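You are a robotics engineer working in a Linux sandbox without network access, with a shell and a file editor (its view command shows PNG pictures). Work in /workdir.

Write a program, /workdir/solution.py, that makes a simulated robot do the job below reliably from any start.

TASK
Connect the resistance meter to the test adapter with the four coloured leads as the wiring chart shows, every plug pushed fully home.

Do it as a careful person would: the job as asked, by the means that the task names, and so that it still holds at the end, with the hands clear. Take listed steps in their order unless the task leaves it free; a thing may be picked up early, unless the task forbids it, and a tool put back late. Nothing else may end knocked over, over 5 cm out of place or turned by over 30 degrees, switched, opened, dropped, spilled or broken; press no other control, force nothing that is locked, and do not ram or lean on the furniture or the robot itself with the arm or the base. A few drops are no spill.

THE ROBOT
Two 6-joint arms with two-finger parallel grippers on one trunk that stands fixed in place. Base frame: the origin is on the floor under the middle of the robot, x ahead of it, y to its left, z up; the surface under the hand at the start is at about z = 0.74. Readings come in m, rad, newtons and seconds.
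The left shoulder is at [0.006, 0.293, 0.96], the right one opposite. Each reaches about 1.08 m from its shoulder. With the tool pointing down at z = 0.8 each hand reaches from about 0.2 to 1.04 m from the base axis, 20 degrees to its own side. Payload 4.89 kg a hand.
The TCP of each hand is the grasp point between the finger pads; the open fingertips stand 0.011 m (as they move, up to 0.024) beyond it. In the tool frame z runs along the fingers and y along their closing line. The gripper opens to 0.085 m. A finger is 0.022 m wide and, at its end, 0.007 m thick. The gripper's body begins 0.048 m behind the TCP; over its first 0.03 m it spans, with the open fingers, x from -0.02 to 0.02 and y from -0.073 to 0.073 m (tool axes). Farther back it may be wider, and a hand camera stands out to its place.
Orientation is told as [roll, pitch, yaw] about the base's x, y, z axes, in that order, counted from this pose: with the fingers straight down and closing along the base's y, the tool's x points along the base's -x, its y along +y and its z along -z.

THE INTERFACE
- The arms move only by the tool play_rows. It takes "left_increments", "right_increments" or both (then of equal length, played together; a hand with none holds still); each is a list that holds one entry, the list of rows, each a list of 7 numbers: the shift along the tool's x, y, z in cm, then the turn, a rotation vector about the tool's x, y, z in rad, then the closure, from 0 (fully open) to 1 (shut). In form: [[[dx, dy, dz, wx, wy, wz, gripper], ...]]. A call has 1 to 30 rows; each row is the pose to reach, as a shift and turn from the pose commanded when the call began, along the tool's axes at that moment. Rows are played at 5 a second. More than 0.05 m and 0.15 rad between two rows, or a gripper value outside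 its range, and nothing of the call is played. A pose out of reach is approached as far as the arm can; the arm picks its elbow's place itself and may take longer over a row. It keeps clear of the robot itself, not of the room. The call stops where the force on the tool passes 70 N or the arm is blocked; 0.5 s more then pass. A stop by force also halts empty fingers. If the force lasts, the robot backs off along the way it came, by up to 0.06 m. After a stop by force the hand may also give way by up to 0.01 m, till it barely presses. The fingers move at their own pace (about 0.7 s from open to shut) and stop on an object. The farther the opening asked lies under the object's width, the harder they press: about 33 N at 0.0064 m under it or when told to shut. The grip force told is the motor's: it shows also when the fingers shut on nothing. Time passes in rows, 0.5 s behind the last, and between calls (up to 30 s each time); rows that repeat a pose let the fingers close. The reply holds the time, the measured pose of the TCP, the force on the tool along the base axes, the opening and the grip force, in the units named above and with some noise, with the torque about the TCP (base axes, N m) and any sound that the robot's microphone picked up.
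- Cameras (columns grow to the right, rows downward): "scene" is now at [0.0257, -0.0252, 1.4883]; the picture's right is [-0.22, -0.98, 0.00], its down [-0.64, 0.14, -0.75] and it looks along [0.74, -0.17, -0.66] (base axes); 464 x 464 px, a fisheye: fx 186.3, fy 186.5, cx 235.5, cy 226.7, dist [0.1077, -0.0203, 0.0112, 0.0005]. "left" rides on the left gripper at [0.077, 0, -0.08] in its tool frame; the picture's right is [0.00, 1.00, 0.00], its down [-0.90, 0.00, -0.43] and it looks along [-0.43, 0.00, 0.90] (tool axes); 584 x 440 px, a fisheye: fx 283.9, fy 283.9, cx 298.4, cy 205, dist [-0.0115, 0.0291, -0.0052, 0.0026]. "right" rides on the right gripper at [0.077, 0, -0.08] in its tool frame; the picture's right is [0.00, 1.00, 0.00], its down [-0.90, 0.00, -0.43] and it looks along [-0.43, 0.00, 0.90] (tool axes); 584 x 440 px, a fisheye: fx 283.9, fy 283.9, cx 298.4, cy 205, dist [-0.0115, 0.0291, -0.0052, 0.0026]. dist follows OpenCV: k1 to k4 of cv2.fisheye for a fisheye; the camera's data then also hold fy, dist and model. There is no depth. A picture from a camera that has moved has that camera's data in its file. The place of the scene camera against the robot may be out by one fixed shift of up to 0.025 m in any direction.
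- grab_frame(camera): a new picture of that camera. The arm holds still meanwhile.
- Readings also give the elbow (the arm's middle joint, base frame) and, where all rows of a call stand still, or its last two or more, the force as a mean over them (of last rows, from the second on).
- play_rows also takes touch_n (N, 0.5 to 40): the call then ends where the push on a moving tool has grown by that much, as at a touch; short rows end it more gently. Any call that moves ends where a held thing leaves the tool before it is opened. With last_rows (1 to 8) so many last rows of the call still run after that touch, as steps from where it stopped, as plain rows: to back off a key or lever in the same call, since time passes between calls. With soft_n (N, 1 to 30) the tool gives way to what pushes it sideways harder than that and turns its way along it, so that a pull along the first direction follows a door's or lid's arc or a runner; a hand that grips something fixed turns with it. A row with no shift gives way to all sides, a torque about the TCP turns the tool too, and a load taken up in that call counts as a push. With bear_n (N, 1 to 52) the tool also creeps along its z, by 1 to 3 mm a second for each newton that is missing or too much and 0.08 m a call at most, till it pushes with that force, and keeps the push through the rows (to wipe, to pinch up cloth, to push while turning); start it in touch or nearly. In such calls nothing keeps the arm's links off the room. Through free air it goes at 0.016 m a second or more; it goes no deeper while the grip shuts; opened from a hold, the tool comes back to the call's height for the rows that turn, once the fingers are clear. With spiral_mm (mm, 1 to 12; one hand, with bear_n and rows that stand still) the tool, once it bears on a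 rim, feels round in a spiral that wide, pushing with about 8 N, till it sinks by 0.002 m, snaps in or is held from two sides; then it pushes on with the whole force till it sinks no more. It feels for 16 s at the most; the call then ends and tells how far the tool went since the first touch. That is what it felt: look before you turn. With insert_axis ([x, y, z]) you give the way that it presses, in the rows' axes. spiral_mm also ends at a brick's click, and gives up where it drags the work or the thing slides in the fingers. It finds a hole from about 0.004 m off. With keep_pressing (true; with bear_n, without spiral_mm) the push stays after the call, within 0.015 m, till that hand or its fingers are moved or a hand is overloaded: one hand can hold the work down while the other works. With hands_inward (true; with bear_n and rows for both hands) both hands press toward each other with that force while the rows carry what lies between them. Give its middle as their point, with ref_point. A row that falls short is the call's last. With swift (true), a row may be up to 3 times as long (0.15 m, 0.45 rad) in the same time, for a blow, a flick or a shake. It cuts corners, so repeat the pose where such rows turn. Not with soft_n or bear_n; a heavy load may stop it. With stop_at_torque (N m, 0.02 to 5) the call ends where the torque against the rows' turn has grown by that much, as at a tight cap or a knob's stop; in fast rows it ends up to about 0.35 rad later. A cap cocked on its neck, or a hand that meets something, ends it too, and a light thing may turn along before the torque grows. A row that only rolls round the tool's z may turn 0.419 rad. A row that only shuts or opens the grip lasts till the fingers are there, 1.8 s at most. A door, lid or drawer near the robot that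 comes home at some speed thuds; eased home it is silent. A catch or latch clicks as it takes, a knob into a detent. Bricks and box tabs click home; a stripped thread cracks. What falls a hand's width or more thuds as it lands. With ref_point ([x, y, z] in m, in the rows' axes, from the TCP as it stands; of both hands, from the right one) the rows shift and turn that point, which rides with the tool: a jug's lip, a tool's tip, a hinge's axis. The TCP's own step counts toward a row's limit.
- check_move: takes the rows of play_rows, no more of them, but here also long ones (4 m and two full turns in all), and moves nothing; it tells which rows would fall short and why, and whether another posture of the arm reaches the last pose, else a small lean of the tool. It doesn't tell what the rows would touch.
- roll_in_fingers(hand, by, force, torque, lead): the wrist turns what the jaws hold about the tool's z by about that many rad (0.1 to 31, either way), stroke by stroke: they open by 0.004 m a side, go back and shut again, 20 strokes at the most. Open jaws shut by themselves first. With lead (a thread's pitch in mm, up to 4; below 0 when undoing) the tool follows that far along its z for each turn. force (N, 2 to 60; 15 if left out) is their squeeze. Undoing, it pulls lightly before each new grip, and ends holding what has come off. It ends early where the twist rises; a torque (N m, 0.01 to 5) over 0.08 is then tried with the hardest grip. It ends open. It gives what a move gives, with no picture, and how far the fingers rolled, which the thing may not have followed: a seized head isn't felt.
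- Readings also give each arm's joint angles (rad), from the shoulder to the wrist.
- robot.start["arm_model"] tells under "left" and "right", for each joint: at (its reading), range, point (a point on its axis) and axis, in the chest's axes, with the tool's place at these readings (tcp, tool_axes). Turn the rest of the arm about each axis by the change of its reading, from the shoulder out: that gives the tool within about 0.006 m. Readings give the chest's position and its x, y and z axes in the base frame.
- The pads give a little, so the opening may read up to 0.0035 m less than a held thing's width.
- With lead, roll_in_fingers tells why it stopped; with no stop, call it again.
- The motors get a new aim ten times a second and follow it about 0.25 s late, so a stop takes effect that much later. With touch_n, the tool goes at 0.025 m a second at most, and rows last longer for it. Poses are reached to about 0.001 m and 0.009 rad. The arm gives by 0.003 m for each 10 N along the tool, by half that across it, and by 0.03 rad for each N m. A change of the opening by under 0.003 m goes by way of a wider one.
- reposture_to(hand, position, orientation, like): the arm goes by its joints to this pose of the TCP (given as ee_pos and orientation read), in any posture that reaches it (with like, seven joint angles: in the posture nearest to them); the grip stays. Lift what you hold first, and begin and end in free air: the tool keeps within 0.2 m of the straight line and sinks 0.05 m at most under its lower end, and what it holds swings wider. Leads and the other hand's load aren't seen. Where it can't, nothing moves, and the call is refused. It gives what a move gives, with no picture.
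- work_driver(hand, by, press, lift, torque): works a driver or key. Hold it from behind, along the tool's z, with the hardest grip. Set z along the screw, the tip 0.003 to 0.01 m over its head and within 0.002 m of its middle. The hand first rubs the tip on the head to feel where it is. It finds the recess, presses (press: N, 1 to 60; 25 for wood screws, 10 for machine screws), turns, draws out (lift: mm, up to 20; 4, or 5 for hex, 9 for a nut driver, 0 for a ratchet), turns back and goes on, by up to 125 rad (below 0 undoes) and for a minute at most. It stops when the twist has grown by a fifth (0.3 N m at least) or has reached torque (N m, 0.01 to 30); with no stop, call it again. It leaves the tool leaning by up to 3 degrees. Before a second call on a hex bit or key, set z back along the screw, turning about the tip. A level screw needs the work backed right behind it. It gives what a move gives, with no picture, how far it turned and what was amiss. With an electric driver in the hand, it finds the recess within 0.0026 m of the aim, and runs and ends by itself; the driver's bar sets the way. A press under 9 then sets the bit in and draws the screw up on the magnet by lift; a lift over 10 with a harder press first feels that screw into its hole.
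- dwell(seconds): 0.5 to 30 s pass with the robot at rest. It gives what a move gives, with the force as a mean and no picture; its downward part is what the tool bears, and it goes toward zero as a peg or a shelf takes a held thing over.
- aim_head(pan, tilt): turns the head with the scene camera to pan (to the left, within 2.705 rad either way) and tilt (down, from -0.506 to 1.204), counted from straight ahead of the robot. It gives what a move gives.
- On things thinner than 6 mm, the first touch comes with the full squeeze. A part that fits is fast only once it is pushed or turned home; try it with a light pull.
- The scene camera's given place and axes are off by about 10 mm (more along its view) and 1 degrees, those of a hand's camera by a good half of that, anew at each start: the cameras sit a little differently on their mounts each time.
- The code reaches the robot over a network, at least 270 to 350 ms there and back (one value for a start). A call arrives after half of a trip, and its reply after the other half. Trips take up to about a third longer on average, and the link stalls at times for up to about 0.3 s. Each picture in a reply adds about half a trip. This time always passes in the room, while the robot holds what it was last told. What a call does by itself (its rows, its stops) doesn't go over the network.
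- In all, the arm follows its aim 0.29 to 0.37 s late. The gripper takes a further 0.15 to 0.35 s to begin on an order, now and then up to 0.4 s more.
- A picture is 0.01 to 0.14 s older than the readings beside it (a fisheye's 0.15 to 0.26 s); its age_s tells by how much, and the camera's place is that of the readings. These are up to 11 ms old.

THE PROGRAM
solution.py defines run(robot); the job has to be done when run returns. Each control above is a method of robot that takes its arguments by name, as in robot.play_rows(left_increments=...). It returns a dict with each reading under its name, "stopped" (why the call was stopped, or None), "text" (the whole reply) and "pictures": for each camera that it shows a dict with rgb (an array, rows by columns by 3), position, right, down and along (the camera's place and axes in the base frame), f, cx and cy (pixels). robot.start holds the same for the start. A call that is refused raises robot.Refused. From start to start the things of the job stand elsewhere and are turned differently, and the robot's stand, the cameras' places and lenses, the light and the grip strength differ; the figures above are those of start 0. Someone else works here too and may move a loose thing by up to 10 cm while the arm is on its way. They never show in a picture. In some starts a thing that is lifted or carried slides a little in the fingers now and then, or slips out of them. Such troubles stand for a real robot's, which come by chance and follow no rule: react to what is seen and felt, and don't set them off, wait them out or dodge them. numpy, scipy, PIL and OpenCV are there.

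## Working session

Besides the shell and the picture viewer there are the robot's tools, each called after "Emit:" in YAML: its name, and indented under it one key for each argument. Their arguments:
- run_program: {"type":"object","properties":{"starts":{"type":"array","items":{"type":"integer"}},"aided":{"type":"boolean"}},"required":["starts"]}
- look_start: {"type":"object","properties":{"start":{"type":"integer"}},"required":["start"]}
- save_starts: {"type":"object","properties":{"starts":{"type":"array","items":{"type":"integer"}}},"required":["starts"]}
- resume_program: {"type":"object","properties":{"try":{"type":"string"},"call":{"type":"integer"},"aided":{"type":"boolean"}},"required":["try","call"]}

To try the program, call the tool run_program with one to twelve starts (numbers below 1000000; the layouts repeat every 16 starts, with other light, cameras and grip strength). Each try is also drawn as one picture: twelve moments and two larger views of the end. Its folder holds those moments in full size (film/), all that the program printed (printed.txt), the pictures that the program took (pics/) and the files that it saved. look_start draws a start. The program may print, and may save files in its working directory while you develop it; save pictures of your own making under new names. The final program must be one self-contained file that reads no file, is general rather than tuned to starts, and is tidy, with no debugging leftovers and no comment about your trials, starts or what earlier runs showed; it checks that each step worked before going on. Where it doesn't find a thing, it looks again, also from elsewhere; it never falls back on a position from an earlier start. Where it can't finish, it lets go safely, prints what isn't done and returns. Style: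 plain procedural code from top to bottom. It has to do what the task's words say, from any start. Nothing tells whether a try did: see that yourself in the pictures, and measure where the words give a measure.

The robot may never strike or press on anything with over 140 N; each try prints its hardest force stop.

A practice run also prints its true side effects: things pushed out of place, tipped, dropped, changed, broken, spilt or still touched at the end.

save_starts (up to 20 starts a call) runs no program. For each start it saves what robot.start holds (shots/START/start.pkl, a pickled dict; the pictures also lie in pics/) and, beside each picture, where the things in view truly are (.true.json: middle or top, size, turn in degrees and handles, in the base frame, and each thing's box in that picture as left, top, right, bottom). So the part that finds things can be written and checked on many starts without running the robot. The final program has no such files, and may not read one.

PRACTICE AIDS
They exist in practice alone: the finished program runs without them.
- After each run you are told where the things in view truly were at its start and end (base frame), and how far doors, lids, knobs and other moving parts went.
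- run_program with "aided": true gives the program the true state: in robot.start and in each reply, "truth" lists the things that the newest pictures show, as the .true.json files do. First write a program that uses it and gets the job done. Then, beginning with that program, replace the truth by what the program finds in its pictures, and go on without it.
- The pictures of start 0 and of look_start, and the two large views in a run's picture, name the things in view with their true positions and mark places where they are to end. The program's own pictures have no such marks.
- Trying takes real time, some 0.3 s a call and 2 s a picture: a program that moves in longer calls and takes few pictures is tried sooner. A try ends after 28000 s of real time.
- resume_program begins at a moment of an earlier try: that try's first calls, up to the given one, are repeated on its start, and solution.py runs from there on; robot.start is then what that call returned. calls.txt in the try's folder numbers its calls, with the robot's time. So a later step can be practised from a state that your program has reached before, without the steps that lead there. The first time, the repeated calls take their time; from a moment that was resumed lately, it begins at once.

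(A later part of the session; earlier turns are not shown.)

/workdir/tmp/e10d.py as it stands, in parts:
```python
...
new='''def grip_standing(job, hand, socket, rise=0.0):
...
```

View /workdir/tmp/look_134.png

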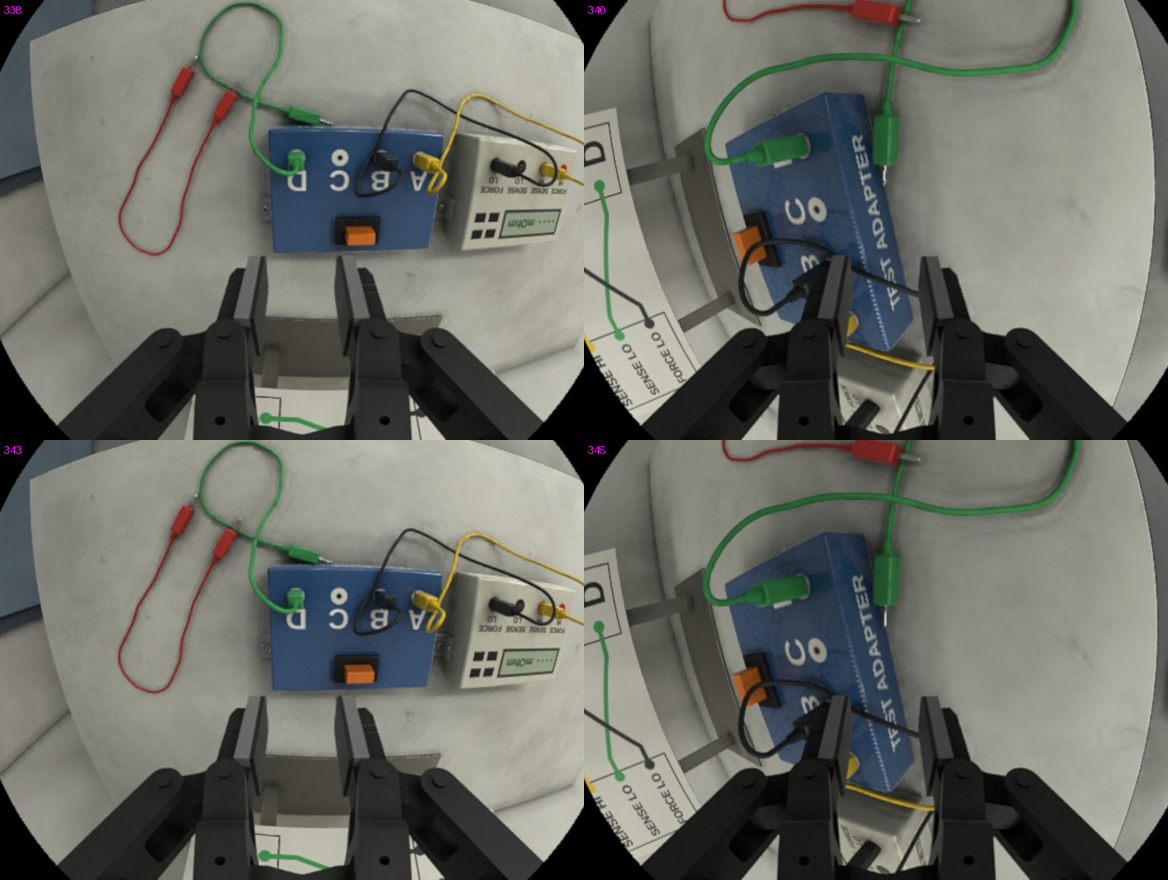

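```bash
cd /workdir && python3 - <<'EOF'
from PIL import Image, ImageDraw
names=[327,329]
M=Image.new('RGB',(584*2,440))
for i,n in enumerate(names):
    im=Image.open(f'runs/034_start134/pics/{n}_right.png').convert('RGB'); ImageDraw.Draw(im).text((4,4),str(n),fill=(255,0,255))
    M.paste(im,(584*(i%2),440*(i//2)))
M.save('tmp/look_134b.png')
EOF
python3 - <<'EOF'
import ast
src=open('/workdir/solution.py').read()
t=ast.parse(src)
defs=[n.name for n in t.body if isinstance(n,(ast.FunctionDef,ast.ClassDef))]
used={n.id for n in ast.walk(t) if isinstance(n,ast.Name) and isinstance(n.ctx,ast.Load)}
print('unused:',[d for d in defs if d not in used])
print([l for l in src.splitlines() if l.lstrip().startswith('#') and '-----' not in l])
EOF
```

```text
unused: ['run']
['# Sizes of the equipment, in metres.', '# The robot.', "# How plugs are handled: the openings for a lying and a standing one, the first lift, the working grip's leans.", '# The push on a plug; how high one may seem to stand and still be home, and how high one with a cable under it stands.', '# Seconds after which no further plug is taken up.']
```

View /workdir/tmp/look_134b.png

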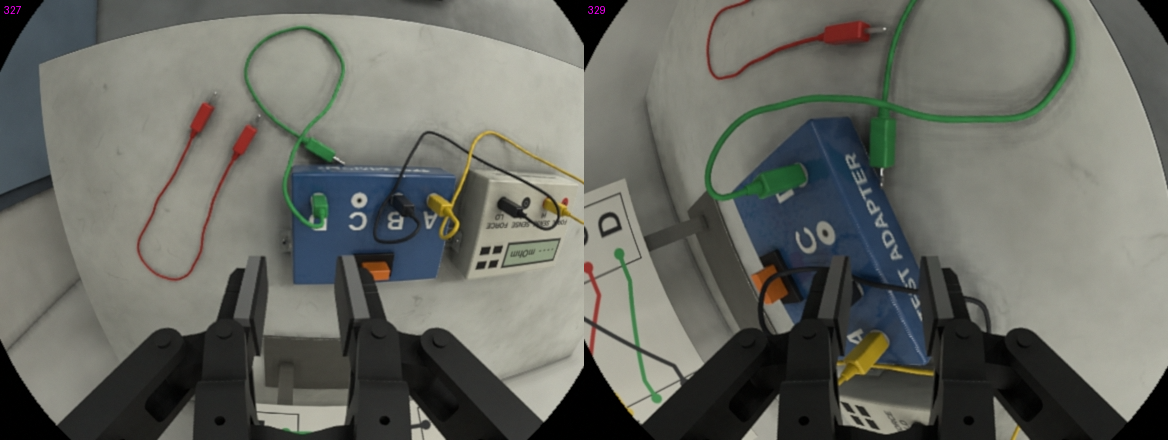

